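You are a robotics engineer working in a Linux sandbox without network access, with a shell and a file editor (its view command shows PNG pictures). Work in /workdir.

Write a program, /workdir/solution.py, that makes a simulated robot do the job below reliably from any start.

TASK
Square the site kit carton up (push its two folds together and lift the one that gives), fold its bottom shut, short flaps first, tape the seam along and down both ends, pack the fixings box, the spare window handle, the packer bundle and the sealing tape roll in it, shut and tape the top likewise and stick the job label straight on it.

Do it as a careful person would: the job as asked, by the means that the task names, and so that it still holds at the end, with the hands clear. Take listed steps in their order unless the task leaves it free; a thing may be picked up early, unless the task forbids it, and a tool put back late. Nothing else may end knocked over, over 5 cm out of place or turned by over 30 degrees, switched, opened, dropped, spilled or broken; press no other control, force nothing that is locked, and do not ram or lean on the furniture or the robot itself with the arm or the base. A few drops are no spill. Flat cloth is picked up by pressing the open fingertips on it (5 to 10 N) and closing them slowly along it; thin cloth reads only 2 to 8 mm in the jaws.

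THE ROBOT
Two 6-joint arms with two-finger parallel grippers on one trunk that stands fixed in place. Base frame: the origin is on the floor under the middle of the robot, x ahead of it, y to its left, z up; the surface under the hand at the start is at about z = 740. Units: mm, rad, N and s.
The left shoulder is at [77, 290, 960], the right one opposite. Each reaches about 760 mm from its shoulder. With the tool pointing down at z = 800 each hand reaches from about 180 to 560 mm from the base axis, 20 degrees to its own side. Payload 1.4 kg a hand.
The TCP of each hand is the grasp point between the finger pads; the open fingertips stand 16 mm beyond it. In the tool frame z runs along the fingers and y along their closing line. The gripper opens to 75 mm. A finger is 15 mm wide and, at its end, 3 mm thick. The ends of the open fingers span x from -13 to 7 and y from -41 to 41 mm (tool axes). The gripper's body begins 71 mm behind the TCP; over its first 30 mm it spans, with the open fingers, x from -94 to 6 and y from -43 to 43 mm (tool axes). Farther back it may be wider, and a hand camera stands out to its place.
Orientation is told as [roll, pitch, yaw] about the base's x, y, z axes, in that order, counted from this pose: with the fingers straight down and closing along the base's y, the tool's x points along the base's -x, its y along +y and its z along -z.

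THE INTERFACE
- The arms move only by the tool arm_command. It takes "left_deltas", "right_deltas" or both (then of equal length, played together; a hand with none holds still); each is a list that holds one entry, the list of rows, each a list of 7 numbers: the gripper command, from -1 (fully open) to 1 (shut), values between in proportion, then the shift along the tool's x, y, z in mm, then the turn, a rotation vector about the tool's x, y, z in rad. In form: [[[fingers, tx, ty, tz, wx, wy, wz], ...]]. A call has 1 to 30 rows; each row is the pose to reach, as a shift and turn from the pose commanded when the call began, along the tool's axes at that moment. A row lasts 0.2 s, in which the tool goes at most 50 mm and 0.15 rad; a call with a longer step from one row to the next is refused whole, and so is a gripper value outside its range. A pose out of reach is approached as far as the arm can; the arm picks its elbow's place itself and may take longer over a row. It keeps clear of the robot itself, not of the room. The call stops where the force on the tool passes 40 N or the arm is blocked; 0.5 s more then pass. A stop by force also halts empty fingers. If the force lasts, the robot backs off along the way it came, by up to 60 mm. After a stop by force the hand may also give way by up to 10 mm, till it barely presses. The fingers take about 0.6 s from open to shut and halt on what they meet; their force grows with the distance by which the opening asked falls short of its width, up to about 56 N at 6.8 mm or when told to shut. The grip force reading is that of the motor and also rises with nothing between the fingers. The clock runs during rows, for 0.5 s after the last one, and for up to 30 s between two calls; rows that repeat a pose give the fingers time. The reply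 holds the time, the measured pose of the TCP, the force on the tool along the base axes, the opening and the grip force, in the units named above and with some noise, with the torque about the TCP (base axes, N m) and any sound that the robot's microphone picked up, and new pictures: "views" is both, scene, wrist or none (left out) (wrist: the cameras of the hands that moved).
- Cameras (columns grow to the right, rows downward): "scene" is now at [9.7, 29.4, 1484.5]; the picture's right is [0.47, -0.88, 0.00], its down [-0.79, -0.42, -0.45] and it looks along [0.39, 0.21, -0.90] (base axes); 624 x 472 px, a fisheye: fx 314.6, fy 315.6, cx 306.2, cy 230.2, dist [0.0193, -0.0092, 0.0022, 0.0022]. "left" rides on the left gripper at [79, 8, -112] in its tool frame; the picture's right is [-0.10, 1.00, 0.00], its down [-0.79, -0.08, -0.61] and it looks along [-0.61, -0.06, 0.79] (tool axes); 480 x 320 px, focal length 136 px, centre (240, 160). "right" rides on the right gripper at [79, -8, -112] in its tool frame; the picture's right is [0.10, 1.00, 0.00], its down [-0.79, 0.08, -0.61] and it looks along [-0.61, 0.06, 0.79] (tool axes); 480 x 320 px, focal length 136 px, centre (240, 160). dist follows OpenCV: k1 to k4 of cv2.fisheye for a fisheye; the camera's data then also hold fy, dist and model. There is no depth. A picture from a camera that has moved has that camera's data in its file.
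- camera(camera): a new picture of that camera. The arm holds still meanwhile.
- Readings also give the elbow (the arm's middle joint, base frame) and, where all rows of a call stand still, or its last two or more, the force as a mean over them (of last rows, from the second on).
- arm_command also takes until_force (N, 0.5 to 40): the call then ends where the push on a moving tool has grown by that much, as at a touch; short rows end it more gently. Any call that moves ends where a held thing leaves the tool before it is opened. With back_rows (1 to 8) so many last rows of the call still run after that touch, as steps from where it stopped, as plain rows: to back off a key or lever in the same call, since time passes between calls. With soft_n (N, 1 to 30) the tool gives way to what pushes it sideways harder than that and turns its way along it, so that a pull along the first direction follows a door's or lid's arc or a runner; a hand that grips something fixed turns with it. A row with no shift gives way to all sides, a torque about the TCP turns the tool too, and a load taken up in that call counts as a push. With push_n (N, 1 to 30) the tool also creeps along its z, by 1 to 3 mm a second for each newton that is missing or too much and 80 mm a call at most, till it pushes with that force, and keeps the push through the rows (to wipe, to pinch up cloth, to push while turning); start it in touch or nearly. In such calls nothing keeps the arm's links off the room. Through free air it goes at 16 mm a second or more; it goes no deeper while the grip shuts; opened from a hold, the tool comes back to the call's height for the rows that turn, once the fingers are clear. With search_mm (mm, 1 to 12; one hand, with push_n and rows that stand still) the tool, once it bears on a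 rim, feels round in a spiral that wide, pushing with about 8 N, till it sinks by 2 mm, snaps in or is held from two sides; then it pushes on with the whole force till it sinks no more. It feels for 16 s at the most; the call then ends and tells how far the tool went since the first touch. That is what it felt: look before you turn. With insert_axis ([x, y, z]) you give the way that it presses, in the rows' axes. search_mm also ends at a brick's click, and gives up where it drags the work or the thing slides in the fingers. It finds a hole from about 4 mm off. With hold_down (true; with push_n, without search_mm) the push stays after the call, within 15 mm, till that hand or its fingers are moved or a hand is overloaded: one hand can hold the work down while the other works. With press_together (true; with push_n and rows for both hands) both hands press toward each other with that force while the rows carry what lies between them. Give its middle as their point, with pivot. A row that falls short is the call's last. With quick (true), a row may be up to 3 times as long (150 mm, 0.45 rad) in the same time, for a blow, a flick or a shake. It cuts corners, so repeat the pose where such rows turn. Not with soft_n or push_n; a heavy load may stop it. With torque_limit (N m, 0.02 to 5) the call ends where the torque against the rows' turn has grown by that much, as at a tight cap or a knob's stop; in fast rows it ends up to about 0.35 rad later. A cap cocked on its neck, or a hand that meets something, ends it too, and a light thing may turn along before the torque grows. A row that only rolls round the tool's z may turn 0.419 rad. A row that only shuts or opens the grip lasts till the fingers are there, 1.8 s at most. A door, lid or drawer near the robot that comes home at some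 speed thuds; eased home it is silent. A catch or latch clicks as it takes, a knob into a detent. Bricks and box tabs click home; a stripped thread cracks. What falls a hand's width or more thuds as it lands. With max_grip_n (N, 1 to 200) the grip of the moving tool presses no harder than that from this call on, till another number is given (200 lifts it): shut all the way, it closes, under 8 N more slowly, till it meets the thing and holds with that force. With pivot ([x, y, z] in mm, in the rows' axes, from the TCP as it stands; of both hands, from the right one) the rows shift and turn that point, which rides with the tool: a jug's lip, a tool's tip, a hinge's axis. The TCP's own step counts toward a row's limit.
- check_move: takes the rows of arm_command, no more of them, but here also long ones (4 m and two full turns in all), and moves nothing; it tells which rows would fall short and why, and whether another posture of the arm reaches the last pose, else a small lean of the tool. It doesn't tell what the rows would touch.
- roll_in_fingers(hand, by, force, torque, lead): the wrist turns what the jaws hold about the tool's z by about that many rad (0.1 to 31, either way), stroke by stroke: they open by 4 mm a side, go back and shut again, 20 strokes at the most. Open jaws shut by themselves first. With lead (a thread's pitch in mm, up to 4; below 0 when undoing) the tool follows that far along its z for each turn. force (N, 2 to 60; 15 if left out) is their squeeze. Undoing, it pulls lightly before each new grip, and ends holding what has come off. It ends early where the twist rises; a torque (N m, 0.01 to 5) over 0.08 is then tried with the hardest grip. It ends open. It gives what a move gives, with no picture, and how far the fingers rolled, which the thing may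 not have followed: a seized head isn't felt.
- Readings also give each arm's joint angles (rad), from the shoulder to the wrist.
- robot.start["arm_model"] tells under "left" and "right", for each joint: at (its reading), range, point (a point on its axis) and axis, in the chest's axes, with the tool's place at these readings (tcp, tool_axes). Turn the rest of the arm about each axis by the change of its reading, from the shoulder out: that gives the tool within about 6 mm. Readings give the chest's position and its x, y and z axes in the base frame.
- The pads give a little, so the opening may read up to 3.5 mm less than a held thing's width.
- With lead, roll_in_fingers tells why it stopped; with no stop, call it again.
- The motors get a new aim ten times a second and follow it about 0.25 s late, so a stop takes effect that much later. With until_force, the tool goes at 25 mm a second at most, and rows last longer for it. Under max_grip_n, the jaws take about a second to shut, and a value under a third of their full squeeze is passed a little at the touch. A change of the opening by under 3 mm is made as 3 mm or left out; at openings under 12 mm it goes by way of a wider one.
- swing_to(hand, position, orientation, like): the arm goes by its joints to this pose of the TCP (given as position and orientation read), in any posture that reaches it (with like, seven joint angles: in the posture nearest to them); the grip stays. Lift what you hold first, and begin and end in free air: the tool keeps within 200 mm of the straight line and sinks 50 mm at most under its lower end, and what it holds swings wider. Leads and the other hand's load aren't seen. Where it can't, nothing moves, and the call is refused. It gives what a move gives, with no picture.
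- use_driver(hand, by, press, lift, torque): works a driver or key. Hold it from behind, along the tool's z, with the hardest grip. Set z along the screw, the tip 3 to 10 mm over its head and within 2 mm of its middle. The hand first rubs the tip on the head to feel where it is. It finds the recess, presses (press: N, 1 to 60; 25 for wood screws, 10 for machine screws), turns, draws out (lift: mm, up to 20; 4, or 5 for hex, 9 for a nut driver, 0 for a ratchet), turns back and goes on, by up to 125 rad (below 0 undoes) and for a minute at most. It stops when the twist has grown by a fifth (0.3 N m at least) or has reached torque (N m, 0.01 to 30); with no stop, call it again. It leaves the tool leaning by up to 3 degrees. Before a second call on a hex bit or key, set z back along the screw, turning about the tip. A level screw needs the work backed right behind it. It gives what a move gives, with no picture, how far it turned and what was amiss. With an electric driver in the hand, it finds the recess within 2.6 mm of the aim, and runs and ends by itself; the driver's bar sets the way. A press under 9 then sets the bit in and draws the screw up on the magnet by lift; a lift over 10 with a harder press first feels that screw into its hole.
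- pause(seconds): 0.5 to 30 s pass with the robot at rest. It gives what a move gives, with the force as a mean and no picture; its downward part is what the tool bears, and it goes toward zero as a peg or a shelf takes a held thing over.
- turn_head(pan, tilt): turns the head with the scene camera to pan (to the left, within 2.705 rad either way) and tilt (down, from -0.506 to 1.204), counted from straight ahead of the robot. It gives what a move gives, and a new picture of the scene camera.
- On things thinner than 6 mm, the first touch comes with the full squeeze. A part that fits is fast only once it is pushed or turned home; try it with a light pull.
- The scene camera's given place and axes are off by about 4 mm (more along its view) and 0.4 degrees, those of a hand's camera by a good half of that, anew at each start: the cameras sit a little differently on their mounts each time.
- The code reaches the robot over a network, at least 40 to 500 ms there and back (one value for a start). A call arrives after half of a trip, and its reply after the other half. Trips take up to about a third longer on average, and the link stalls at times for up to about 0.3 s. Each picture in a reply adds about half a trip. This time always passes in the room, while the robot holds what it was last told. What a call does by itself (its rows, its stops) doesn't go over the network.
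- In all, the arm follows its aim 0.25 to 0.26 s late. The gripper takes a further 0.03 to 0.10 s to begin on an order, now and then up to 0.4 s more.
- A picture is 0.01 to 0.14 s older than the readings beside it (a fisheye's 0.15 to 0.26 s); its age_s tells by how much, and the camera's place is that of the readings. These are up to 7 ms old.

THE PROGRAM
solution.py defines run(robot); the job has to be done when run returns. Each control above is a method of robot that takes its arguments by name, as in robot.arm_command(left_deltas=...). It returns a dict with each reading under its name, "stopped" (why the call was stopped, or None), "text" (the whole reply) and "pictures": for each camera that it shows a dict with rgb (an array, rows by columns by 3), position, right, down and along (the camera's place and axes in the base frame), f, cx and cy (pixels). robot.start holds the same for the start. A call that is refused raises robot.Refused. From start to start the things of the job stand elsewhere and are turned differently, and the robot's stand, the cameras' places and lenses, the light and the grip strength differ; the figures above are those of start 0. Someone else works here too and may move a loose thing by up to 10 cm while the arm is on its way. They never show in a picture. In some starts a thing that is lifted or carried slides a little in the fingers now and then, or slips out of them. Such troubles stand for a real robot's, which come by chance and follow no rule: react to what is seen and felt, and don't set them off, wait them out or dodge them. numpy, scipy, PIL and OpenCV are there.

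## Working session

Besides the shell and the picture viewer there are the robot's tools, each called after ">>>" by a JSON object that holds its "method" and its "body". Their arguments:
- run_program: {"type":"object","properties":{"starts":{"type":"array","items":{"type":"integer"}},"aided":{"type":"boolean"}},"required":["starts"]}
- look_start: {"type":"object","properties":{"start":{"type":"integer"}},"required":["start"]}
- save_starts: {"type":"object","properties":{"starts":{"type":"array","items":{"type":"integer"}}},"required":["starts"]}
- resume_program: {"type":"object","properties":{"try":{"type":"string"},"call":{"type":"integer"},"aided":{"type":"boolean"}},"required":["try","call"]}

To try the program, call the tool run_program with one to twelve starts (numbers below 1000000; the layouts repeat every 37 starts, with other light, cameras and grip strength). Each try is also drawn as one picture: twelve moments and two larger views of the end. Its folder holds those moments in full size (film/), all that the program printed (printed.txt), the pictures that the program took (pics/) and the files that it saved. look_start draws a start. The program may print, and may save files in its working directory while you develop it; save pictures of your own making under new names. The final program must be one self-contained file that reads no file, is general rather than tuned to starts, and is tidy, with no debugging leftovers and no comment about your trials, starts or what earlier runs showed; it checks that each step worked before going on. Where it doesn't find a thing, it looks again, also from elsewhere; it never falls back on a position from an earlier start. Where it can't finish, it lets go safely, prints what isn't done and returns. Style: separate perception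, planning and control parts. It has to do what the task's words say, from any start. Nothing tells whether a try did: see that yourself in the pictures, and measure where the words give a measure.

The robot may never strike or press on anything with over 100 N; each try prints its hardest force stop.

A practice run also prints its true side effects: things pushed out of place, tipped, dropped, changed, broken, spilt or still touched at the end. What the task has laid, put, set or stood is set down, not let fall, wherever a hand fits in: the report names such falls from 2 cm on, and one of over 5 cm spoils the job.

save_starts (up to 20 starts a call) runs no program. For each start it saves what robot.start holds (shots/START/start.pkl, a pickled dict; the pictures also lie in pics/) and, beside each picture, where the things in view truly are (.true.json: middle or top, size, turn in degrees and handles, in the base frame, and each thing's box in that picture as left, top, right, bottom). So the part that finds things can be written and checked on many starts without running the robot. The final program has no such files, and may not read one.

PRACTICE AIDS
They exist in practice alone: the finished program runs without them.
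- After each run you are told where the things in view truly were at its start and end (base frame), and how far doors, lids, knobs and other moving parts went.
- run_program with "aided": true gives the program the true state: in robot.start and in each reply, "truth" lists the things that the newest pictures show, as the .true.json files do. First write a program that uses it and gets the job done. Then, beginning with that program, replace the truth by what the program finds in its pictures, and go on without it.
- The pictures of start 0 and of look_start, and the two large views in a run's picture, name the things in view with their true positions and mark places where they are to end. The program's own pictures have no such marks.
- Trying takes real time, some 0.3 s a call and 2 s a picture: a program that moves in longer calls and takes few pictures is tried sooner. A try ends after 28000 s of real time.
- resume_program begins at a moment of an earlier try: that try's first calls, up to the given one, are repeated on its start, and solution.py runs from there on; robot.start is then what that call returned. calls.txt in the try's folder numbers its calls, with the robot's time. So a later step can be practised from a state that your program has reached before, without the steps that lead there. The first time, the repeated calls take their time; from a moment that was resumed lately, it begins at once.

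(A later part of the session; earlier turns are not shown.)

```bash
cd /workdir; cat prog/50_plan.py
```

```text
# --------------------------------------------------------------------------------------
# Planning: free ways, places and grasps
# --------------------------------------------------------------------------------------

def boxes_of(things):
    return [box for thing in things for box in thing.boxes()]


def bench_top(leeway=0.0):
    return [block(BASE, (190, -1200, TABLE - 200), (1200, 1200, TABLE - leeway))]


def clearance(hand, q, on_tool, boxes, other_arm=None):
    balls = arm_balls(hand, q, on_tool)
    gaps = [gap_to_boxes(balls, boxes), gap_to_boxes(balls[:-10], TRUNK)]
    if other_arm is not None:
        gaps.append(gap_between_balls(balls, other_arm))
    return min(gaps)


def route(hand, start, goal, on_tool, boxes, other_arm, margin=30.0):
    """Joint angles to pass through on a free way from start to goal, or None."""
    def room(q):
        return clearance(hand, q, on_tool, boxes, other_arm)

    ends = [(q, room(q) - 3) for q in (start, goal)]

    def free(a, b):
        count = int(np.abs(b - a).max() / 0.05) + 2
        for t in sorted(np.linspace(0, 1, count), key=lambda t: abs(t - 0.5)):
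            q = a + (b - a) * t
            if room(q) < min(margin, *(gap + 40 * np.abs(q - end).max() for end, gap in ends)):
                return False
        return True

    def drawn_back(q, up, back):
        p, R = forward(hand, q)
        return np.clip(inverse(hand, Pose(p + up * UP - back * R[:, 2], R)), *(LIMITS + (0.05, -0.05)).T)

    if free(start, goal):
        return [goal]
    trees = [[[end]] for end in (start, goal)]
    for tree, end in zip(trees, (start, goal)):
        for up, back in ((50, 0), (0, 50), (120, 0), (60, 80), (200, 40)):
            if free(end, drawn_back(end, up, back)):
                tree.append([end, drawn_back(end, up, back)])
    for out, home in itertools.product(*trees):
        if free(out[-1], home[-1]):
            return out[1:] + home[::-1]
    chance = np.random.default_rng(0)
    for n in range(500):
        grown, other = trees[n % 2], trees[1 - n % 2]
        q = start + (goal - start) * chance.random() + chance.normal(size=6) * (0.25 + n / 800)
        way = min(grown, key=lambda way: np.linalg.norm(way[-1] - q))
        if joint_margin(q) > 0.05 and free(way[-1], q):
            grown.append(way + [q])
            for back in sorted(other, key=lambda way: np.linalg.norm(way[-1] - q))[:3]:
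                if free(q, back[-1]):
                    out, home = (grown[-1], back) if n % 2 == 0 else (back, grown[-1])
                    return out[1:] + home[::-1]
    return None


def viewpoints(hand):
    """Poses above the bench, in postures like those of the work, for calibrating a hand."""
    s = SIDE[hand]
    return [Pose(np.array([x, y * s, z]), about_z(yaw * s) @ about_y(-pitch) @ about_x(-lean * s)
                 @ TOOL_DOWN @ about_z(roll * s))
            for x, y, z, yaw, pitch, lean, roll in ((370, 330, 930, -70, 0, 0, 0),
                                                    (330, 150, 940, -10, -10, 0, 0),
                                                    (420, 60, 930, 10, 10, 45, -15),
                                                    (500, 130, 920, -20, 40, 0, -80),
                                                    (470, 200, 920, -10, 35, 0, 85))]


SHUT_HAND = hand_balls(0.0)


def merit(paths, boxes=(), on_tool=SHUT_HAND, room=25.0):
    """1 or more if the hands can follow their paths with ease, 0 or less if they can't."""
    postures, ease = [], math.inf
    for hand, path in paths.items():
        for aim in path:
            postures.append((hand, inverse(hand, aim.pose)))
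            ease = min(ease, joint_margin(postures[-1][1]) / 0.15)
            if ease <= 0:
                return ease
    return min(ease, *(clearance(hand, q, on_tool, boxes) / room for hand, q in postures))


def choose(options, merits, enough=1.0):
    """The first option whose merits are all enough, else the one whose worst merit is best."""
    best = Choice(0.0, None)
    for option in options:
        worst = math.inf
        for value in merits(option):
            worst = min(worst, value)
            if worst <= best.merit:
                break
        if worst > best.merit:
            best = Choice(worst, option)
        if best.merit >= enough:
            break
    return best


def first_good(choices, enough):
    return choose(choices, lambda choice: [choice.merit], enough).option or Choice(0.0, None)


def arms_apart(left, right):
    return min(gap_between_balls(*(arm_balls(hand, inverse(hand, aim.pose), SHUT_HAND)
                                   for hand, aim in zip(SIDE, aims))) for aims in zip(left, right))


def joined(*parts):
    return {hand: [aim for paths in parts for aim in paths.get(hand, ())] for hand in SIDE}


def carried(thing, grasp):
    """The balls of a thing as they ride on a tool that holds it."""
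    return carried_by(seen_from(grasp, BASE), thing.moved(Spot(0, 0, 0)).balls() - (0, 0, TABLE, 0))


def squaring_paths(flat):
    def aim(hand, angle):
        return opening_up(hand, flat.frame, FLAT_FOLDS[hand] - 15 * SIDE[hand] * X * (angle == 0), angle)
    return both(aim, (0, 30, 60, 100, 120, 143))


def hold_path(hand, hold):
    return ([swinging(hand, hold, share) for share in (0.7, 0, 0.5, 1)]
            + [beside(hand, hold), beside(hand, hold, True)])


def fit_hold(hold, boxes):
    """The hold with the pitch that suits each hand best."""
    def merits(hand):
        return lambda pitch: [merit({hand: hold_path(hand, hold._replace(pitches={hand: pitch}))},
                                    boxes, room=15)]

    pitches = {}
    for hand in SIDE:
        tried = (45, 30, 60, 15, 75) if hold.sweep else (65, 50, 80, 35, 95, 20, 110)
        pitches[hand] = choose(tried, merits(hand))
        if pitches[hand].option is None:
            return Choice(0.0, None)
    return Choice(min(choice.merit for choice in pitches.values()),
                  hold._replace(pitches={hand: choice.option for hand, choice in pitches.items()}))


def fit_flap_hold(carton, spot, boxes):
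    def merits(hold):
        aims = [by_the_flap(hold, share) for share in (0, 1, 0.2, 0.35, 0.5, 0.7)]
        yield 2 * merit({"left": aims + [by_the_flap(hold, 0, 55), by_the_flap(hold, 1, 60)]}, boxes)

    return choose((FlapHold(carton, spot, turn, slant) for slant in (0, 8, 16, 24, 30)
                   for turn in (30, 15, 42, 0, 52)), merits)


def short_flap_paths(carton):
    return both(lambda hand, angle: on_short_flap(hand, carton, angle, gap=20 * (angle == 0)), (0, 70, 138))


def long_flap_paths(carton):
    ways = (*LONG_FLAP_START, LONG_FLAP_FOLD[1], LONG_FLAP_FOLD[-1])
    return joined(both(lambda hand, way: on_long_flap(hand, carton, *way), ways),
                  {"left": [astride_seam(carton, 70), astride_seam(carton), beside_seam(carton)]})


def taping_paths(carton):
    end, top = TO_END + ROLLER_RADIUS, CARD + ROLLER_RADIUS
    return {"right": [with_roller(carton, (x, 0, z), slope) for x, z, slope in (
        (end + 25, top + 15, 85), (end + 25, top - 60, 88), (78, top, 84), (0, top, 60),
        (-55, top, 43), (-end - 20, top, 43), (-end, top - 60, 43), (-end, top - 60, 62))]}


def label_paths(pinch, feeder):
    frame = label_frame(feeder)
    return {pinch.hand: [pinching(pinch, frame, *LABEL_PEEL[0], back=50)]
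            + [pinching(pinch, frame, *way) for way in LABEL_PEEL[::3]]}


def laying_paths(pinch, carton):
    return {pinch.hand: [pinching(pinch, pinch.target, *LABEL_LAY[0]),
                         pinching(pinch, pinch.target, *LABEL_LAY[-1]),
                         pinching(pinch, pinch.target, *LABEL_LAY[-1], back=55)],
            OTHER[pinch.hand]: [on_label(OTHER[pinch.hand], carton, point(pinch.target, 35, 0, 0), 40)]}


Transfer = namedtuple("Transfer", "hand thing grasp target")
Drag = namedtuple("Drag", "presses thing spot")
Shift = namedtuple("Shift", "hold landed")
HOVER = 60.0
ACROSS, ASLANT = Spot(410, -20, -90), Spot(400, -20, -60)  # for the first flaps, and on the way there
OVER_FLAPS = TABLE + TO_SHUT_FACE + TO_FLAP_EDGES + 20


def grip_paths(hand, frame, grasp, height):
    pose = compose(frame, grasp)
    return {hand: [Aim(pose), Aim(raised(pose, height))]}


def packing_merits(carton):
    for kind in (HANDLE, ROLL, BUNDLE):
        hand, walls = hand_balls(GRIPS[kind].width + 6), open_walls(carton)
        yield choose(itertools.product(grasps(kind), berths(carton, kind, 1)), lambda way: [
            merit(grip_paths("left", way[1], way[0], OVER_FLAPS - way[1].p[2]), walls, hand, 5)]).merit


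def finger_room(thing):
    grip = GRIPS[thing.kind]
    middle, half = np.array([grip.xs[0], grip.y, 0.0]), np.array([30, grip.width / 2 + 28, 1])
    return block(thing.frame, middle - half, middle + half)


def alike(thing):
    """The thing, turned in each way that it looks the same."""
    step = {ROUND: 20, EITHER_END: 180}.get(thing.kind.yaws, 360)
    return [thing.moved(thing.spot._replace(yaw=thing.spot.yaw + turn)) for turn in range(0, 360, step)]


class Planner:
    """Chooses places, holds and grasps among the things as they were last seen."""

    def __init__(self, bench, things):
        self.bench, self.things = bench, things
        self.front, self.left = bench.spot.x - BENCH_DEPTH / 2, bench.spot.y + BENCH_WIDTH / 2

    def obstacles(self, *but):
        return boxes_of(thing for name, thing in self.things.items() if name not in but)

    def around(self, *but):
        return self.obstacles(*but) + bench_top(8)

    def grid(self, xs, ys, yaws, near):
        spots = [Spot(*spot) for spot in itertools.product(xs, ys, yaws)]
        return sorted(spots, key=lambda spot: apart(spot, near) + 2 * abs(spot.yaw - near.yaw))

    def standing_room(self, thing, room=30.0):
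        """Merit of a place: well within the bench's edge and clear of the other things."""
        own = thing.boxes()
        gaps = [gap_on_bench(a, b) for a in own for b in self.obstacles(thing.kind.name)
                if apart(a.centre, b.centre) < math.hypot(*a.half[:2]) + math.hypot(*b.half[:2]) + 2 * room]
        if thing.kind in CONTENTS:
            footing = 1 - overhang(self.bench, np.vstack([corners(box) for box in own])).max() / 10
        else:
            footing = ramp(-overhang(self.bench, np.mean([box.centre for box in own], axis=0)), 40, 95)
        return min(footing, min(gaps, default=2 * room) / room)

    def transfer(self, thing, targets, options, walls=None, hands=tuple(SIDE)):
        """How to take a thing, with one of some grasps, to one of some frames."""
        around = self.around(thing.kind.name)
        there = walls + self.around(thing.kind.name, "carton") if walls else around
        width = GRIPS[thing.kind].width
        wide, narrow = hand_balls(min(width + 20, WIDE_OPEN)), hand_balls(width + 6)
        best = Choice(0.0, None)
        for grasp, hand in itertools.product(options, hands):
            pick = choose(alike(thing), lambda turned: [
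                merit(grip_paths(hand, turned.frame, grasp, HOVER), around, wide, 8)])
            if pick.merit > best.merit:
                place = choose(targets, lambda target: [merit(grip_paths(
                    hand, target, grasp, OVER_FLAPS - target.p[2] if walls else 45), there, narrow, 5)])
                if min(pick.merit, place.merit) > best.merit:
                    best = Choice(min(pick.merit, place.merit),
                                  Transfer(hand, pick.option, grasp, place.option))
            if best.merit >= 0.85:
                break
        return best

    def parking(self, thing, spots, suits=lambda parked: True, count=60):
        """A transfer to one of the first few spots that are free and that suit."""
        def free(parked):
            return (self.standing_room(parked, 14) >= 1 and all(
                gap_on_bench(finger_room(a), box) > 0 for other in others
                for a, b in ((parked, other), (other, parked)) if a.kind in GRIPS for box in b.boxes()))

        others = [other for other in self.things.values() if other.kind is not thing.kind]
        frames = (parked.frame for parked in map(thing.moved, spots) if free(parked) and suits(parked))
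        return self.transfer(thing, list(itertools.islice(frames, count)), grasps(thing.kind, True))

    def facing_left_arm(self, thing, xs, ys):
        return [Spot(x, y, bearing((x, y, 0) - shoulder("left")) / 2 + turn)
                for y in ys for x in xs for turn in ((0, 180) if thing.kind is HANDLE else (0,))]

    def store(self, thing):
        """Spots to the left of where the carton is worked on, the outermost first."""
        return [spot for spot in self.facing_left_arm(thing, range(int(self.front) + 30, 590, 15),
                                                      range(min(int(self.left) - 20, 400), 160, -12))
                if not self.in_the_way(thing.moved(spot), 8)]

    def in_the_way(self, thing, margin=0.0):
        nearest = min(solid.points[:, 1].min() for solid in thing.solids())
        return nearest < np.clip(self.left - 175, 135, 215) + margin

    def clearing(self):
        """The next transfer or drag that makes room for the work, or None if there is none."""
        def away(thing):
            return apart(thing.spot, shoulder("left"))

        def ways():
            for thing in strays:
                yield self.parking(thing, self.store(thing))
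            for thing in (thing for thing in strays if away(thing) > 500):
                near = self.facing_left_arm(thing, range(int(self.front) + 30, 480, 20), range(140, -41, -20))
                yield self.parking(thing, near, count=150)
                for aside in (40, 20, 0, -20, 60, -40):
                    yield self.drag(thing, Spot(thing.spot.x - 110, thing.spot.y + aside, thing.spot.yaw))

        strays = sorted((thing for thing in self.things.values() if thing.kind in CONTENTS
                         and (self.in_the_way(thing) or away(thing) > 570)), key=away)
        return first_good(ways(), 0.5).option

    def into_carton(self, thing, side):
        carton = self.things["carton"]
        return self.transfer(thing, berths(carton, thing.kind, side), grasps(thing.kind),
                             open_walls(carton), ("left",))

    def handle_side(self):
        return max((1, -1), key=lambda side: self.into_carton(self.things[HANDLE.name], side).merit)

    def packing(self, kind, side):
        """The transfer of a thing into the carton, or else to where it can be taken better."""
        thing = self.things[kind.name]
        best = self.into_carton(thing, side)
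        if best.merit < 0.35:
            spots = self.facing_left_arm(thing, range(int(self.front) + 30, 500, 30),
                                         range(min(int(self.left) - 25, 400), 120, -30))
            nearer = self.parking(thing, spots, lambda parked: self.into_carton(parked, side).merit > best.merit + 0.2, 4)
            best = nearer if nearer.option else best
        return best.option_or("no way is found to pack the " + kind.name)

    def to_hand(self, gun):
        return merit(grip_paths("right", gun.frame, TAPING_GRASP, HOVER), self.around(GUN.name), hand_balls(47), 10)

    def gun_to_hand(self, home):
        """A transfer that lays the gun so that it can be taken for taping."""
        spots = [Spot(x, y, bearing((x, y, 0) - shoulder("right")) + turn)
                 for x in range(int(self.front) + 50, 520, 25) for y in range(-700, -359, 25)
                 for turn in (75, 90, 105)]
        spots.sort(key=lambda spot: apart(spot, home) + spot.y)
        return self.parking(self.things[GUN.name], spots, lambda gun: self.to_hand(gun) >= 1.3, 25)

    def gun_home(self, home):
        """A transfer to the gun's own place, or as little short of it as the arm's reach demands."""
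        gun, out = self.things[GUN.name], bearing(pose_of(home).p - shoulder("right"))
        turn = np.clip(wrap(out - home.yaw), -1, 1)
        spots = [Spot(*(pose_of(home).p - short * heading(out))[:2], home.yaw + 0.6 * short * turn)
                 for short in (0, 10, 20)]
        return self.transfer(gun, [pose_of(spot) for spot in spots], grasps(GUN, True), hands=("right",))

    def spot_for(self, thing, merits, spots):
        """Where the thing is now if that will do, else the first of the spots that suits well."""
        here = choose([thing], merits)
        if here.merit >= 0.6:
            return thing.spot
        best = choose((thing.moved(spot) for spot in spots), merits)
        return (best if best.merit > 1.6 * here.merit else here).option_or(
            "no place suits the " + thing.kind.name).spot

    def carton_spots(self, yaws, near):
        xs = [x for x in range(360, 520, 15) if x >= self.front + 55][:6]
        return self.grid(xs, range(-160, 161, 20), yaws, near)

    def squaring_spot(self, flat):
        boxes = self.obstacles("carton")

        def merits(there):
            ends = np.array([point(there.frame, *FLAT_FOLDS[hand] - 25 * SIDE[hand] * X) for hand in SIDE])
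            yield -overhang(self.bench, ends).max() / 10
            yield merit(squaring_paths(there), boxes, room=15)
            yield self.standing_room(there._replace(angles=(125.0,)), 10)
            yield fit_flap_hold(there._replace(angles=(90.0,)), ASLANT, boxes).merit
            if there is not flat:
                yield self.drag(flat, there.spot).merit

        xs = [x for x in range(380, 520, 20) if x >= self.front + 55][:5]
        yaws = [flat.spot.yaw + wrap(yaw - flat.spot.yaw) for yaw in (-70, -80, -90, -100)]
        return self.spot_for(flat, merits, self.grid(xs, range(-200, 1, 25), yaws, flat.spot))

    def drag(self, thing, spot):
        """Which hands press where, and how pitched, to slide a thing to a spot."""
        def path(press):
            return [pressing_on(press, way[k], up) for k, up in ((0, 40), (0, 0), (2, 0), (4, 0), (4, 40))]

        def pressing(places):
            found = [choose((Press(hand, place, pitch, roll * SIDE[hand]) for pitch in (10, 22, 34, 45, 55, 62)
                             for roll in (1, -1)), lambda press: [merit({hand: path(press)}, boxes, room=12)])
                     for hand, place in places.items()]
            worst = min(choice.merit for choice in found)
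            if worst > 0 and len(found) == 2:
                worst = min(worst, arms_apart(*(path(choice.option) for choice in found)) / 20)
            return Choice(worst, Drag([choice.option for choice in found], thing, spot))

        boxes = self.obstacles(thing.kind.name)
        way = [between(thing.spot, spot, share) for share in np.linspace(0, 1, 5)]
        free = min(self.standing_room(thing.moved(step), 10) for step in way[1:])
        if free < min(self.standing_room(thing, 10), 0.5) - 0.1:
            return Choice(0.0, None)
        return first_good(map(pressing, press_places(thing, spot)), 1.0)

    def shift(self, hold_to, landings, merits=lambda landed: ()):
        """The best of some ways for the carton to land, with the hold that takes it there."""
        def all_merits(landed):
            yield self.standing_room(landed)
            yield fit_hold(hold_to(landed.spot), boxes).merit
            yield from merits(landed)

        boxes = self.around("carton")
        best = choose(landings, all_merits)
        return best._replace(option=best.option and Shift(
            fit_hold(hold_to(best.option.spot), boxes).option, best.option))

    def stand_up(self, lying):
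        """Stands the carton where its first flaps can be folded, or else on the way there."""
        def landing(near, merits):
            def all_merits(landed):
                yield from merits(landed)
                yield self.by_flap(lying, landed).merit

            spots = self.carton_spots((near.yaw, near.yaw + 10), near)[:120]
            return choose((Thing(UPSIDE_DOWN, spot, OPEN) for spot in spots), all_merits)

        ways = (ACROSS, self.short_flap_merits), (ASLANT, lambda landed: [self.standing_room(landed)])
        best = first_good(itertools.starmap(landing, ways), 0.8)
        return self.by_flap(lying, best.option_or("no place is found to stand the carton"))

    def by_flap(self, carton, landed):
        best = fit_flap_hold(carton, landed.spot, self.obstacles("carton"))
        return best._replace(option=best.option and Shift(best.option, landed))

    def carry(self, carton, spot):
        """The first of one or two shifts that take the standing carton to a spot."""
        def straight(start):
            return self.shift(functools.partial(carrying, start, by_ends=False), [start.moved(spot)])

        if carton.kind is UPSIDE_DOWN and max(carton.angles[2:]) < 15:
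            best = self.by_flap(carton, carton.moved(spot))
            if best.merit >= 0.5:
                return best
        best = straight(carton)
        halfway = between(carton.spot, spot, 0.5)
        by_ends = carton.spot.yaw < -50
        if best.merit < 0.5:
            stops = self.carton_spots((-38, -46, -54) if by_ends else (halfway.yaw,), halfway)[:120]
            best = max(best, self.shift(functools.partial(carrying, carton, by_ends=by_ends),
                                        map(carton.moved, stops), lambda stop: [straight(stop).merit]),
                       key=lambda choice: choice.merit)
        return best

    def short_flap_merits(self, carton):
        yield self.standing_room(carton)
        yield merit(short_flap_paths(carton), self.around("carton"))

    def folding_spot(self, carton):
        if carton.kind is UPRIGHT:
            return self.taping_spot(carton)
        return self.spot_for(carton, self.short_flap_merits, self.carton_spots((-80, -90, -98), ACROSS))

    def taping_spot(self, carton):
        gun = np.vstack([carried(Thing(GUN, carton.spot), TAPING_GRASP), hand_balls(GRIPS[GUN].width)])

        def merits(carton):
            yield self.standing_room(carton)
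            if carton.kind is UPRIGHT:
                yield merit(short_flap_paths(carton), self.around("carton"))
            yield merit(long_flap_paths(carton), self.around("carton"))
            yield merit(taping_paths(carton), self.around("carton", GUN.name), gun)

        return self.spot_for(carton, merits, self.carton_spots((-14, -19, -24, -30), carton.spot))

    def packing_spot(self, carton):
        def merits(carton):
            yield self.standing_room(carton)
            yield from packing_merits(carton)

        return self.spot_for(carton, merits, self.carton_spots((-20,), carton.spot))

    def tip_on_end(self, carton):
        spots = self.carton_spots((-12, 0), Spot(420, carton.spot.y / 2, -12))[:90]
        return self.shift(functools.partial(tipping_on_end, carton), (Thing(ON_END, spot) for spot in spots),
                          lambda on_end: [fit_hold(tipping_upright(on_end, on_end.spot), self.around("carton")).merit])

    def tip_upright(self, carton):
        spots = self.carton_spots((-20, -10, 0), Spot(400, carton.spot.y, -20))[:90]
        return self.shift(functools.partial(tipping_upright, carton),
                          (Thing(UPRIGHT, spot, OPEN) for spot in spots))

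    def labelling(self, carton):
        feeder, fixed = self.things[FEEDER.name], self.around("carton")
        around = boxes_of([carton, self.things[LEAFLET.name]]) + bench_top(8)

        def merits(pinch):
            yield merit(laying_paths(pinch, carton), fixed, room=15)
            yield merit(label_paths(pinch, feeder), around, hand_balls(30), 15)

        return choose((Pinch(hand, turn, roll, target)
                       for turn in (0, -15, 15, -30, 30, -45, 45, -60, 60) for hand in SIDE
                       for roll in (1, -1) for target in label_places(carton)), merits)

    def labelling_spot(self, carton):
        def merits(carton):
            yield self.standing_room(carton, 15)
            yield self.labelling(carton).merit

        return self.spot_for(carton, merits, self.carton_spots((-25, 0), carton.spot)[::3])
```

```bash
cd /workdir; cat prog/45_moves.py
```

```text
# --------------------------------------------------------------------------------------
# Planning: how the hands work on the things
# --------------------------------------------------------------------------------------

NO_FORCE = np.zeros(3)


class Aim(namedtuple("Aim", "pose force at", defaults=[NO_FORCE, None])):
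    """A pose of the tool in which it pushes with a force at a point, by default at the TCP."""

    @property
    def point(self):
        return self.pose.p if self.at is None else self.at

    def shifted(self, by):
        return Aim(Pose(self.pose.p + by, self.pose.R), self.force, self.point + by)


def touching(frame, place, along, closing, force=NO_FORCE, contact=FINGERTIP):
    """The aim that brings a point of the tool to a place; all but that point are in the frame."""
    R, at = frame.R @ tool_axes(along, closing), point(frame, *place)
    return Aim(Pose(at - R @ contact, R), frame.R @ force, at)


def both(aim, values):
    """A path for each hand, with one aim for each of the values."""
    return {hand: [aim(hand, value) for value in values] for hand in SIDE}


# Squaring up: the left fingertips stop the fold that stays, the right ones lift the other.

FLAT_FOLDS = {"left": -LENGTH / 2 * X, "right": (LENGTH / 2 + WIDTH) * X}


def at_fold(hand, frame, place, push=0.0, down=0.0):
    s = SIDE[hand]
    return touching(frame, place, leaning(35 if s > 0 else -12, 6), -X, (s * push, 0, -down))


def before_fold(hand, lying):
    angle = lying.angles[0] if hand == "right" and lying.angles[0] >= 12 else 0
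    aim = opening_up(hand, lying.frame, FLAT_FOLDS[hand] - 22 * SIDE[hand] * X, angle)
    return Aim(raised(aim.pose, 0 if angle else 50))


def opening_up(hand, frame, start, angle):
    """The aim when the walls stand at an angle; start is where the fingertips met their fold."""
    def by_angle(*pairs):
        return np.interp(angle, pairs[::2], pairs[1::2])

    wall, normal = np.array([cos(angle), 0, sin(angle)]), np.array([-sin(angle), 0, cos(angle)])
    force = by_angle(0, 1, 55, 4) * normal - by_angle(0, 18, 10, 16, 30, 9, 60, 6, 105, 5, 145, 2) * wall
    if hand == "right":
        return touching(frame, start + WIDTH * (wall - X),
                        leaning(by_angle(30, -12, 100, 25), by_angle(30, 6, 100, 24)), -X, force,
                        FINGERTIP + by_angle(20, 0, 70, 20) * np.array([0, 0.42, -1]))
    return touching(frame, start + max(angle - 100, 0) * np.array([-4, 0, 2.5]),
                    leaning(by_angle(40, 35, 90, 50), 7), -X,
                    (-force[0], 0, -4) if angle <= 100 else NO_FORCE)


# Moving the open carton, which a squeeze would skew: the left hand pinches a long bottom flap,
# turned in the flap's plane. Where it can't come level with the flap, it starts at a slant.

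FlapHold = namedtuple("FlapHold", "carton spot turn slant")


def by_the_flap(hold, share, back=0.0, weight=0.0):
    """The aim at a share of the way from where the carton lies or stands to standing at the spot."""
    start, lying = hold.carton.spot, 90.0 * (hold.carton.kind is LYING)
    if lying:
        start = Spot(*point(hold.carton.frame, WIDTH * cos(hold.carton.angles[0]), 0, 0)[:2], start.yaw)
    tipped = np.interp(share, (0, 0.7), (lying, 0))
    height = (TO_SIDE * sin(tipped) + TO_FLAP_EDGES * cos(tipped)
              + np.interp(share, (0.1, 0.3, 0.8, 1), (0, 25, 25, 0)))
    level = pose_of(between(start, hold.spot, np.interp(share, (0.2, 0.8), (0, 1))), TABLE + height)
    slanted = level.R @ about_x(min(tipped, lying - hold.slant) if lying else 0)
    pinched = point(level, *about_x(tipped) @ (0, (WIDTH + CARD) / 2, HEIGHT / 2 + FLAP - 20))
    return Aim(Pose(pinched + back * slanted @ UP, slanted @ tool_axes(leaning(hold.turn, 0), Y)),
               weight * UP, level.p)


# Turning over and carrying: the carton hangs between the two shut grippers' tips and swings
# about them. A pivot is a frame between the tips, with its y axis towards the left hand.

Hold = namedtuple("Hold", "start end half lift sweep pitches", defaults=[0.0, None])
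SWEEP = 60.0  # how far the tools pitch along with a carton that swings


def clamping(hand, pivot, half, pitch, squeeze=0.0, bear=0.0):
    s = SIDE[hand]
    return touching(pivot, s * half * Y, (cos(pitch), -0.85 * s, -sin(pitch)), Y, (0, -s * squeeze, bear))


def swinging(hand, hold, share, squeeze=0.0, weight=0.0):
    """The aim at a share of the way from lifting the carton to setting it down."""
    top = hold.end.p[2] + hold.lift
    pivot = blend(hold.start, hold.end, np.interp(share, (0.1, 0.75), (0, 1)))
    pivot.p[2] = np.interp(share, (0, 0.5 if hold.sweep else 0.15, 0.75, 1),
                           (hold.start.p[2], top, top, hold.end.p[2]))
    pitch = hold.pitches[hand] + np.interp(share, (0.1, 0.7), (0, hold.sweep))
    return clamping(hand, pivot, hold.half, pitch, squeeze,
                    np.interp(share, (0, 0.1, 0.9, 1), (0, weight / 2, weight / 2, -1)))


def beside(hand, hold, at_end=False):
    """A fingertip's width from the carton, before the hold or after it."""
    return clamping(hand, hold[at_end], hold.half + 28, hold.pitches[hand] + at_end * hold.sweep)


def pivot_in(thing, place, turn=0.0):
    return compose(thing.frame, Pose(np.array(place, float), about_z(turn)))


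BALANCE = 12.0  # from the walls' middle towards the open flaps, once the bottom is shut


def tipping_on_end(carton, spot):
    return Hold(pivot_in(carton, (-70, 0, TO_FLAP_EDGES - BALANCE)),
                pivot_in(Thing(ON_END, spot), (-BALANCE, 0, TO_END + 70)),
                TO_SIDE, 41.0, SWEEP)


def tipping_upright(carton, spot):
    lever = BALANCE + 32
    return Hold(pivot_in(carton, (-lever, 0, TO_END)), pose_of(spot, TABLE + TO_SHUT_FACE + lever),
                TO_SIDE, 68.0, SWEEP)


def carrying(carton, spot, by_ends):
    place, turn = (0, 0, WALL_MIDDLE[carton.kind] + 25), 90 if by_ends else 0
    return Hold(pivot_in(carton, place, turn), pivot_in(carton.moved(spot), place, turn),
                TO_END if by_ends else TO_SIDE, 10.0)


# Folding the flaps, both of a pair at once so that the pushes cancel out.

def on_short_flap(hand, carton, angle, push=0.0, gap=0.0, further=0.0):
    """The open tube stands across, so that the pads' ends can push: they don't slide, which
    would let it skew. Later the left hand has the near flap, the right hand the far one."""
    end, share = -SIDE[hand] * X, min(angle / 135, 1)
    along, face = flap_axes(end, angle)
    place = (LENGTH / 2 * end + (SHORT_HINGE - HEIGHT / 2) * UP + (CARD + 1.5 + gap) * face
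             + (np.interp(angle, (45, 120), (58, 44)) + further) * along)
    if carton.kind is UPSIDE_DOWN:
        tilt = np.interp(angle, (0, 60, 130), (38, 30, 18))
        return touching(rim(carton), place - 20 * share * Y, leaning(SIDE[hand] * tilt, 0), -X, -push * face)
    if hand == "left":
        return touching(rim(carton), place, leaning(40 - 23 * share, 0), Y, -push * face,
                        (-9, 0, 16))
    return touching(rim(carton), place + 22 * min(2 * share, 1) * Y, leaning(-10 * share, 35 - 11 * share),
                    heading(180 + 45 * share), -push * face)


def on_long_flap(hand, carton, out, up, tilt, push=0.0, down=0.0):
    s = SIDE[hand]
    return touching(rim(carton), (-20, s * out, up + 2), leaning(28, -s * tilt), Y, (0, -s * push, -down))


LONG_FLAP_START = ((115, 100, 25), (115, 52, 25))
LONG_FLAP_FOLD = ((78, 52, 15, 2), (65, 52, 15, 6), (25, 52, 28, 4), (26, 30, 35, 2, 4), (22, 6, 35, 0, 4))
LONG_FLAP_END = ((28, 30, 35), (40, 62, 35), (110, 85, 35))


def astride_seam(carton, up=0.0, down=0.0):
    """The left hand's open fingertips, one on each long flap."""
    return touching(rim(carton), (0, 0, CARD + up), leaning(45, 0), Y, -down * UP, (5, 0, 16))


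def beside_seam(carton, up=0.0, down=0.0):
    return touching(rim(carton), (0, 52, CARD + up), leaning(10, -50), Y, -down * UP)


# Taping: the gun's roller runs up the far end, along the seam and down the near end.

ROLLER, ROLLER_RADIUS = np.array([141.5, -50.5, 29.0]), 12.0
TAPING_GRASP = Pose(np.array([-55.0, -16.5, 26.0]), tool_axes(leaning(15, 0), -Y))


def with_roller(carton, place, slope, force=NO_FORCE):
    """The roller's middle at a place in the rim's frame, the handle at a slope above the seam."""
    nose = np.array([cos(slope), 0, -sin(slope)])
    gun = np.array([nose, cross(-Y, nose), -Y]).T
    tool = compose(Pose(np.array(place, float) - gun @ ROLLER, gun), TAPING_GRASP)
    return Aim(compose(rim(carton), tool), rim(carton).R @ force, point(rim(carton), *place))


def seam_slope(x):
    return float(np.interp(x, (-55, 78), (43, 84)))


# Picking things up. For each: its width, where it may be gripped, how far the fingertips stay
# above its base, how far the jaws may lean, the hardest grip that it takes, and its weight.

Grip = namedtuple("Grip", "width xs y above lean force weight")
GRIPS = {FIXINGS: Grip(50.0, (0, -18, 18, -36, 36), 0.0, 7.0, 16.0, 20.0, 1.5),
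         HANDLE: Grip(13.0, (18,), -8.0, 3.0, 24.0, 45.0, 1.5),
         BUNDLE: Grip(29.0, (0, -18, 18, -34, 34), 0.0, 5.0, 18.0, 25.0, 0.6),
         ROLL: Grip(54.0, (0,), 0.0, 6.0, 0.0, 18.0, 0.4),
         GUN: Grip(23.0, (-62,), -16.5, 10.0, 45.0, 200.0, 5.3)}


@functools.cache
def grasps(kind, loose=False):
    """Poses of the tool in a thing's frame, the most upright and central first. Loose ones
    reach farther, but the thing may shift as the jaws close."""
    grip, found = GRIPS[kind], []
    tilts = (0, -15, 15, -30, 30, -45, 45, -60, 60) if loose else (0, -9, 9, -18, 18, -28, 28, -40, 40)
    leans = np.linspace(-grip.lean, grip.lean, 2 * math.ceil(grip.lean / 12) + 1) if loose else (0,)
    for tilt, lean in sorted(itertools.product(tilts, leans), key=lambda pair: abs(pair[0]) + 3 * abs(pair[1])):
        for x, turn in itertools.product(grip.xs, (0, 180)):
            R = about_x(lean) @ about_y(tilt) @ about_z(turn) @ TOOL_DOWN
            lowest = min((R @ (edge, side * grip.width / 2, 16))[2] for edge in (-13, 7) for side in (-1, 1))
            found.append(Pose(np.array([x, grip.y, grip.above - lowest]), R))
    return found


FLOOR = 2 * CARD + 0.5
BERTHS = {FIXINGS: ((10, 18, 0, 25), -19, 0),  # places along the carton, place across it, height
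          HANDLE: ((0, -6, 6, -12, 12, -18, 18, -25, 25), 33, 0),
          BUNDLE: ((0,), 30, 18),  # what lies on top stays clear of the short flaps' swing
          ROLL: ((0, 8, -8, 15), -14, 32)}


def berths(carton, kind, side):
    """Where a thing may lie in the carton: the bundle on the handle, the roll on the box."""
    xs, across, height = BERTHS[kind]
    return [compose(carton.frame, Pose(np.array([x, side * across, FLOOR + height]), about_z(90 - 90 * side)))
            for x in xs]


# Dragging: shut fingertips press on a thing, pitched away from the shoulder, and slide it.

Press = namedtuple("Press", "hand place pitch roll")


def pressing_on(press, spot, up=0.0, down=0.0):
    place = point(pose_of(spot), *press.place) + up * UP
    out = heading(bearing(place - shoulder(press.hand)))
    return touching(BASE, place, sin(press.pitch) * out - cos(press.pitch) * UP, press.roll * out, -down * UP)


def press_places(thing, spot):
    """Where hands may press on a thing: both for the flat carton, so that it can be turned."""
    if thing.kind is not LYING:
        grip, top = GRIPS[thing.kind], max(points[:, 2].max() for _, points in thing.kind.build())
        return [{hand: (x, grip.y, top)} for hand in SIDE for x in grip.xs]
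    yaw, middle = (thing.spot.yaw + spot.yaw) / 2, np.array([WIDTH / 2, 0, 2 * CARD])
    return [{hand: np.clip(middle + SIDE[hand] * half * heading(90 - yaw + skew) - near * heading(-yaw),
                           (-95, -105, 0), (245, 105, 9)) for hand in SIDE}
            for half, near, skew in ((125, 0, 0), (150, 20, 0), (165, 40, 10), (165, 40, 25), (125, 40, -20))]


# Labelling: one hand pinches the label's free end and lays it, the other presses it on.

Pinch = namedtuple("Pinch", "hand turn roll target")
LABEL_PEEL = ((0, 0, 10), (0, 16, 10), (7, 46, 10), (7, 96, 10))  # along, up, tilt
LABEL_LAY = ((9, 80, 5), (9, 45, 5), (6, 30, 12), (2, 16, 20), (0, 8, 26))


def label_frame(feeder):
    return pose_of(feeder.spot, TABLE + FEEDER_HEIGHT)


def label_places(carton):
    """On either long flap, half way along it, and either way round."""
    return [compose(rim(carton), Pose(np.array([0, y, CARD]), about_z(yaw)))
            for y in (33, -33) for yaw in (0, 180)]


def pinching(pinch, frame, x, up, tilt, back=0.0):
    """The jaws above and below the free end of a label that would lie in that frame."""
    along = cos(tilt) * heading(pinch.turn) - sin(tilt) * UP
    place = np.array([x - LABEL_LENGTH / 2, -22 * sin(pinch.turn), up]) - back * along
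    return touching(frame, place, along, pinch.roll * UP, contact=np.zeros(3))


def on_label(hand, carton, place, up=0.0, down=0.0):
    local = rim(carton).R.T @ (place - rim(carton).p)
    return touching(rim(carton), local + up * UP, leaning(8, -35 * SIDE[hand]), Y, -down * UP)
```

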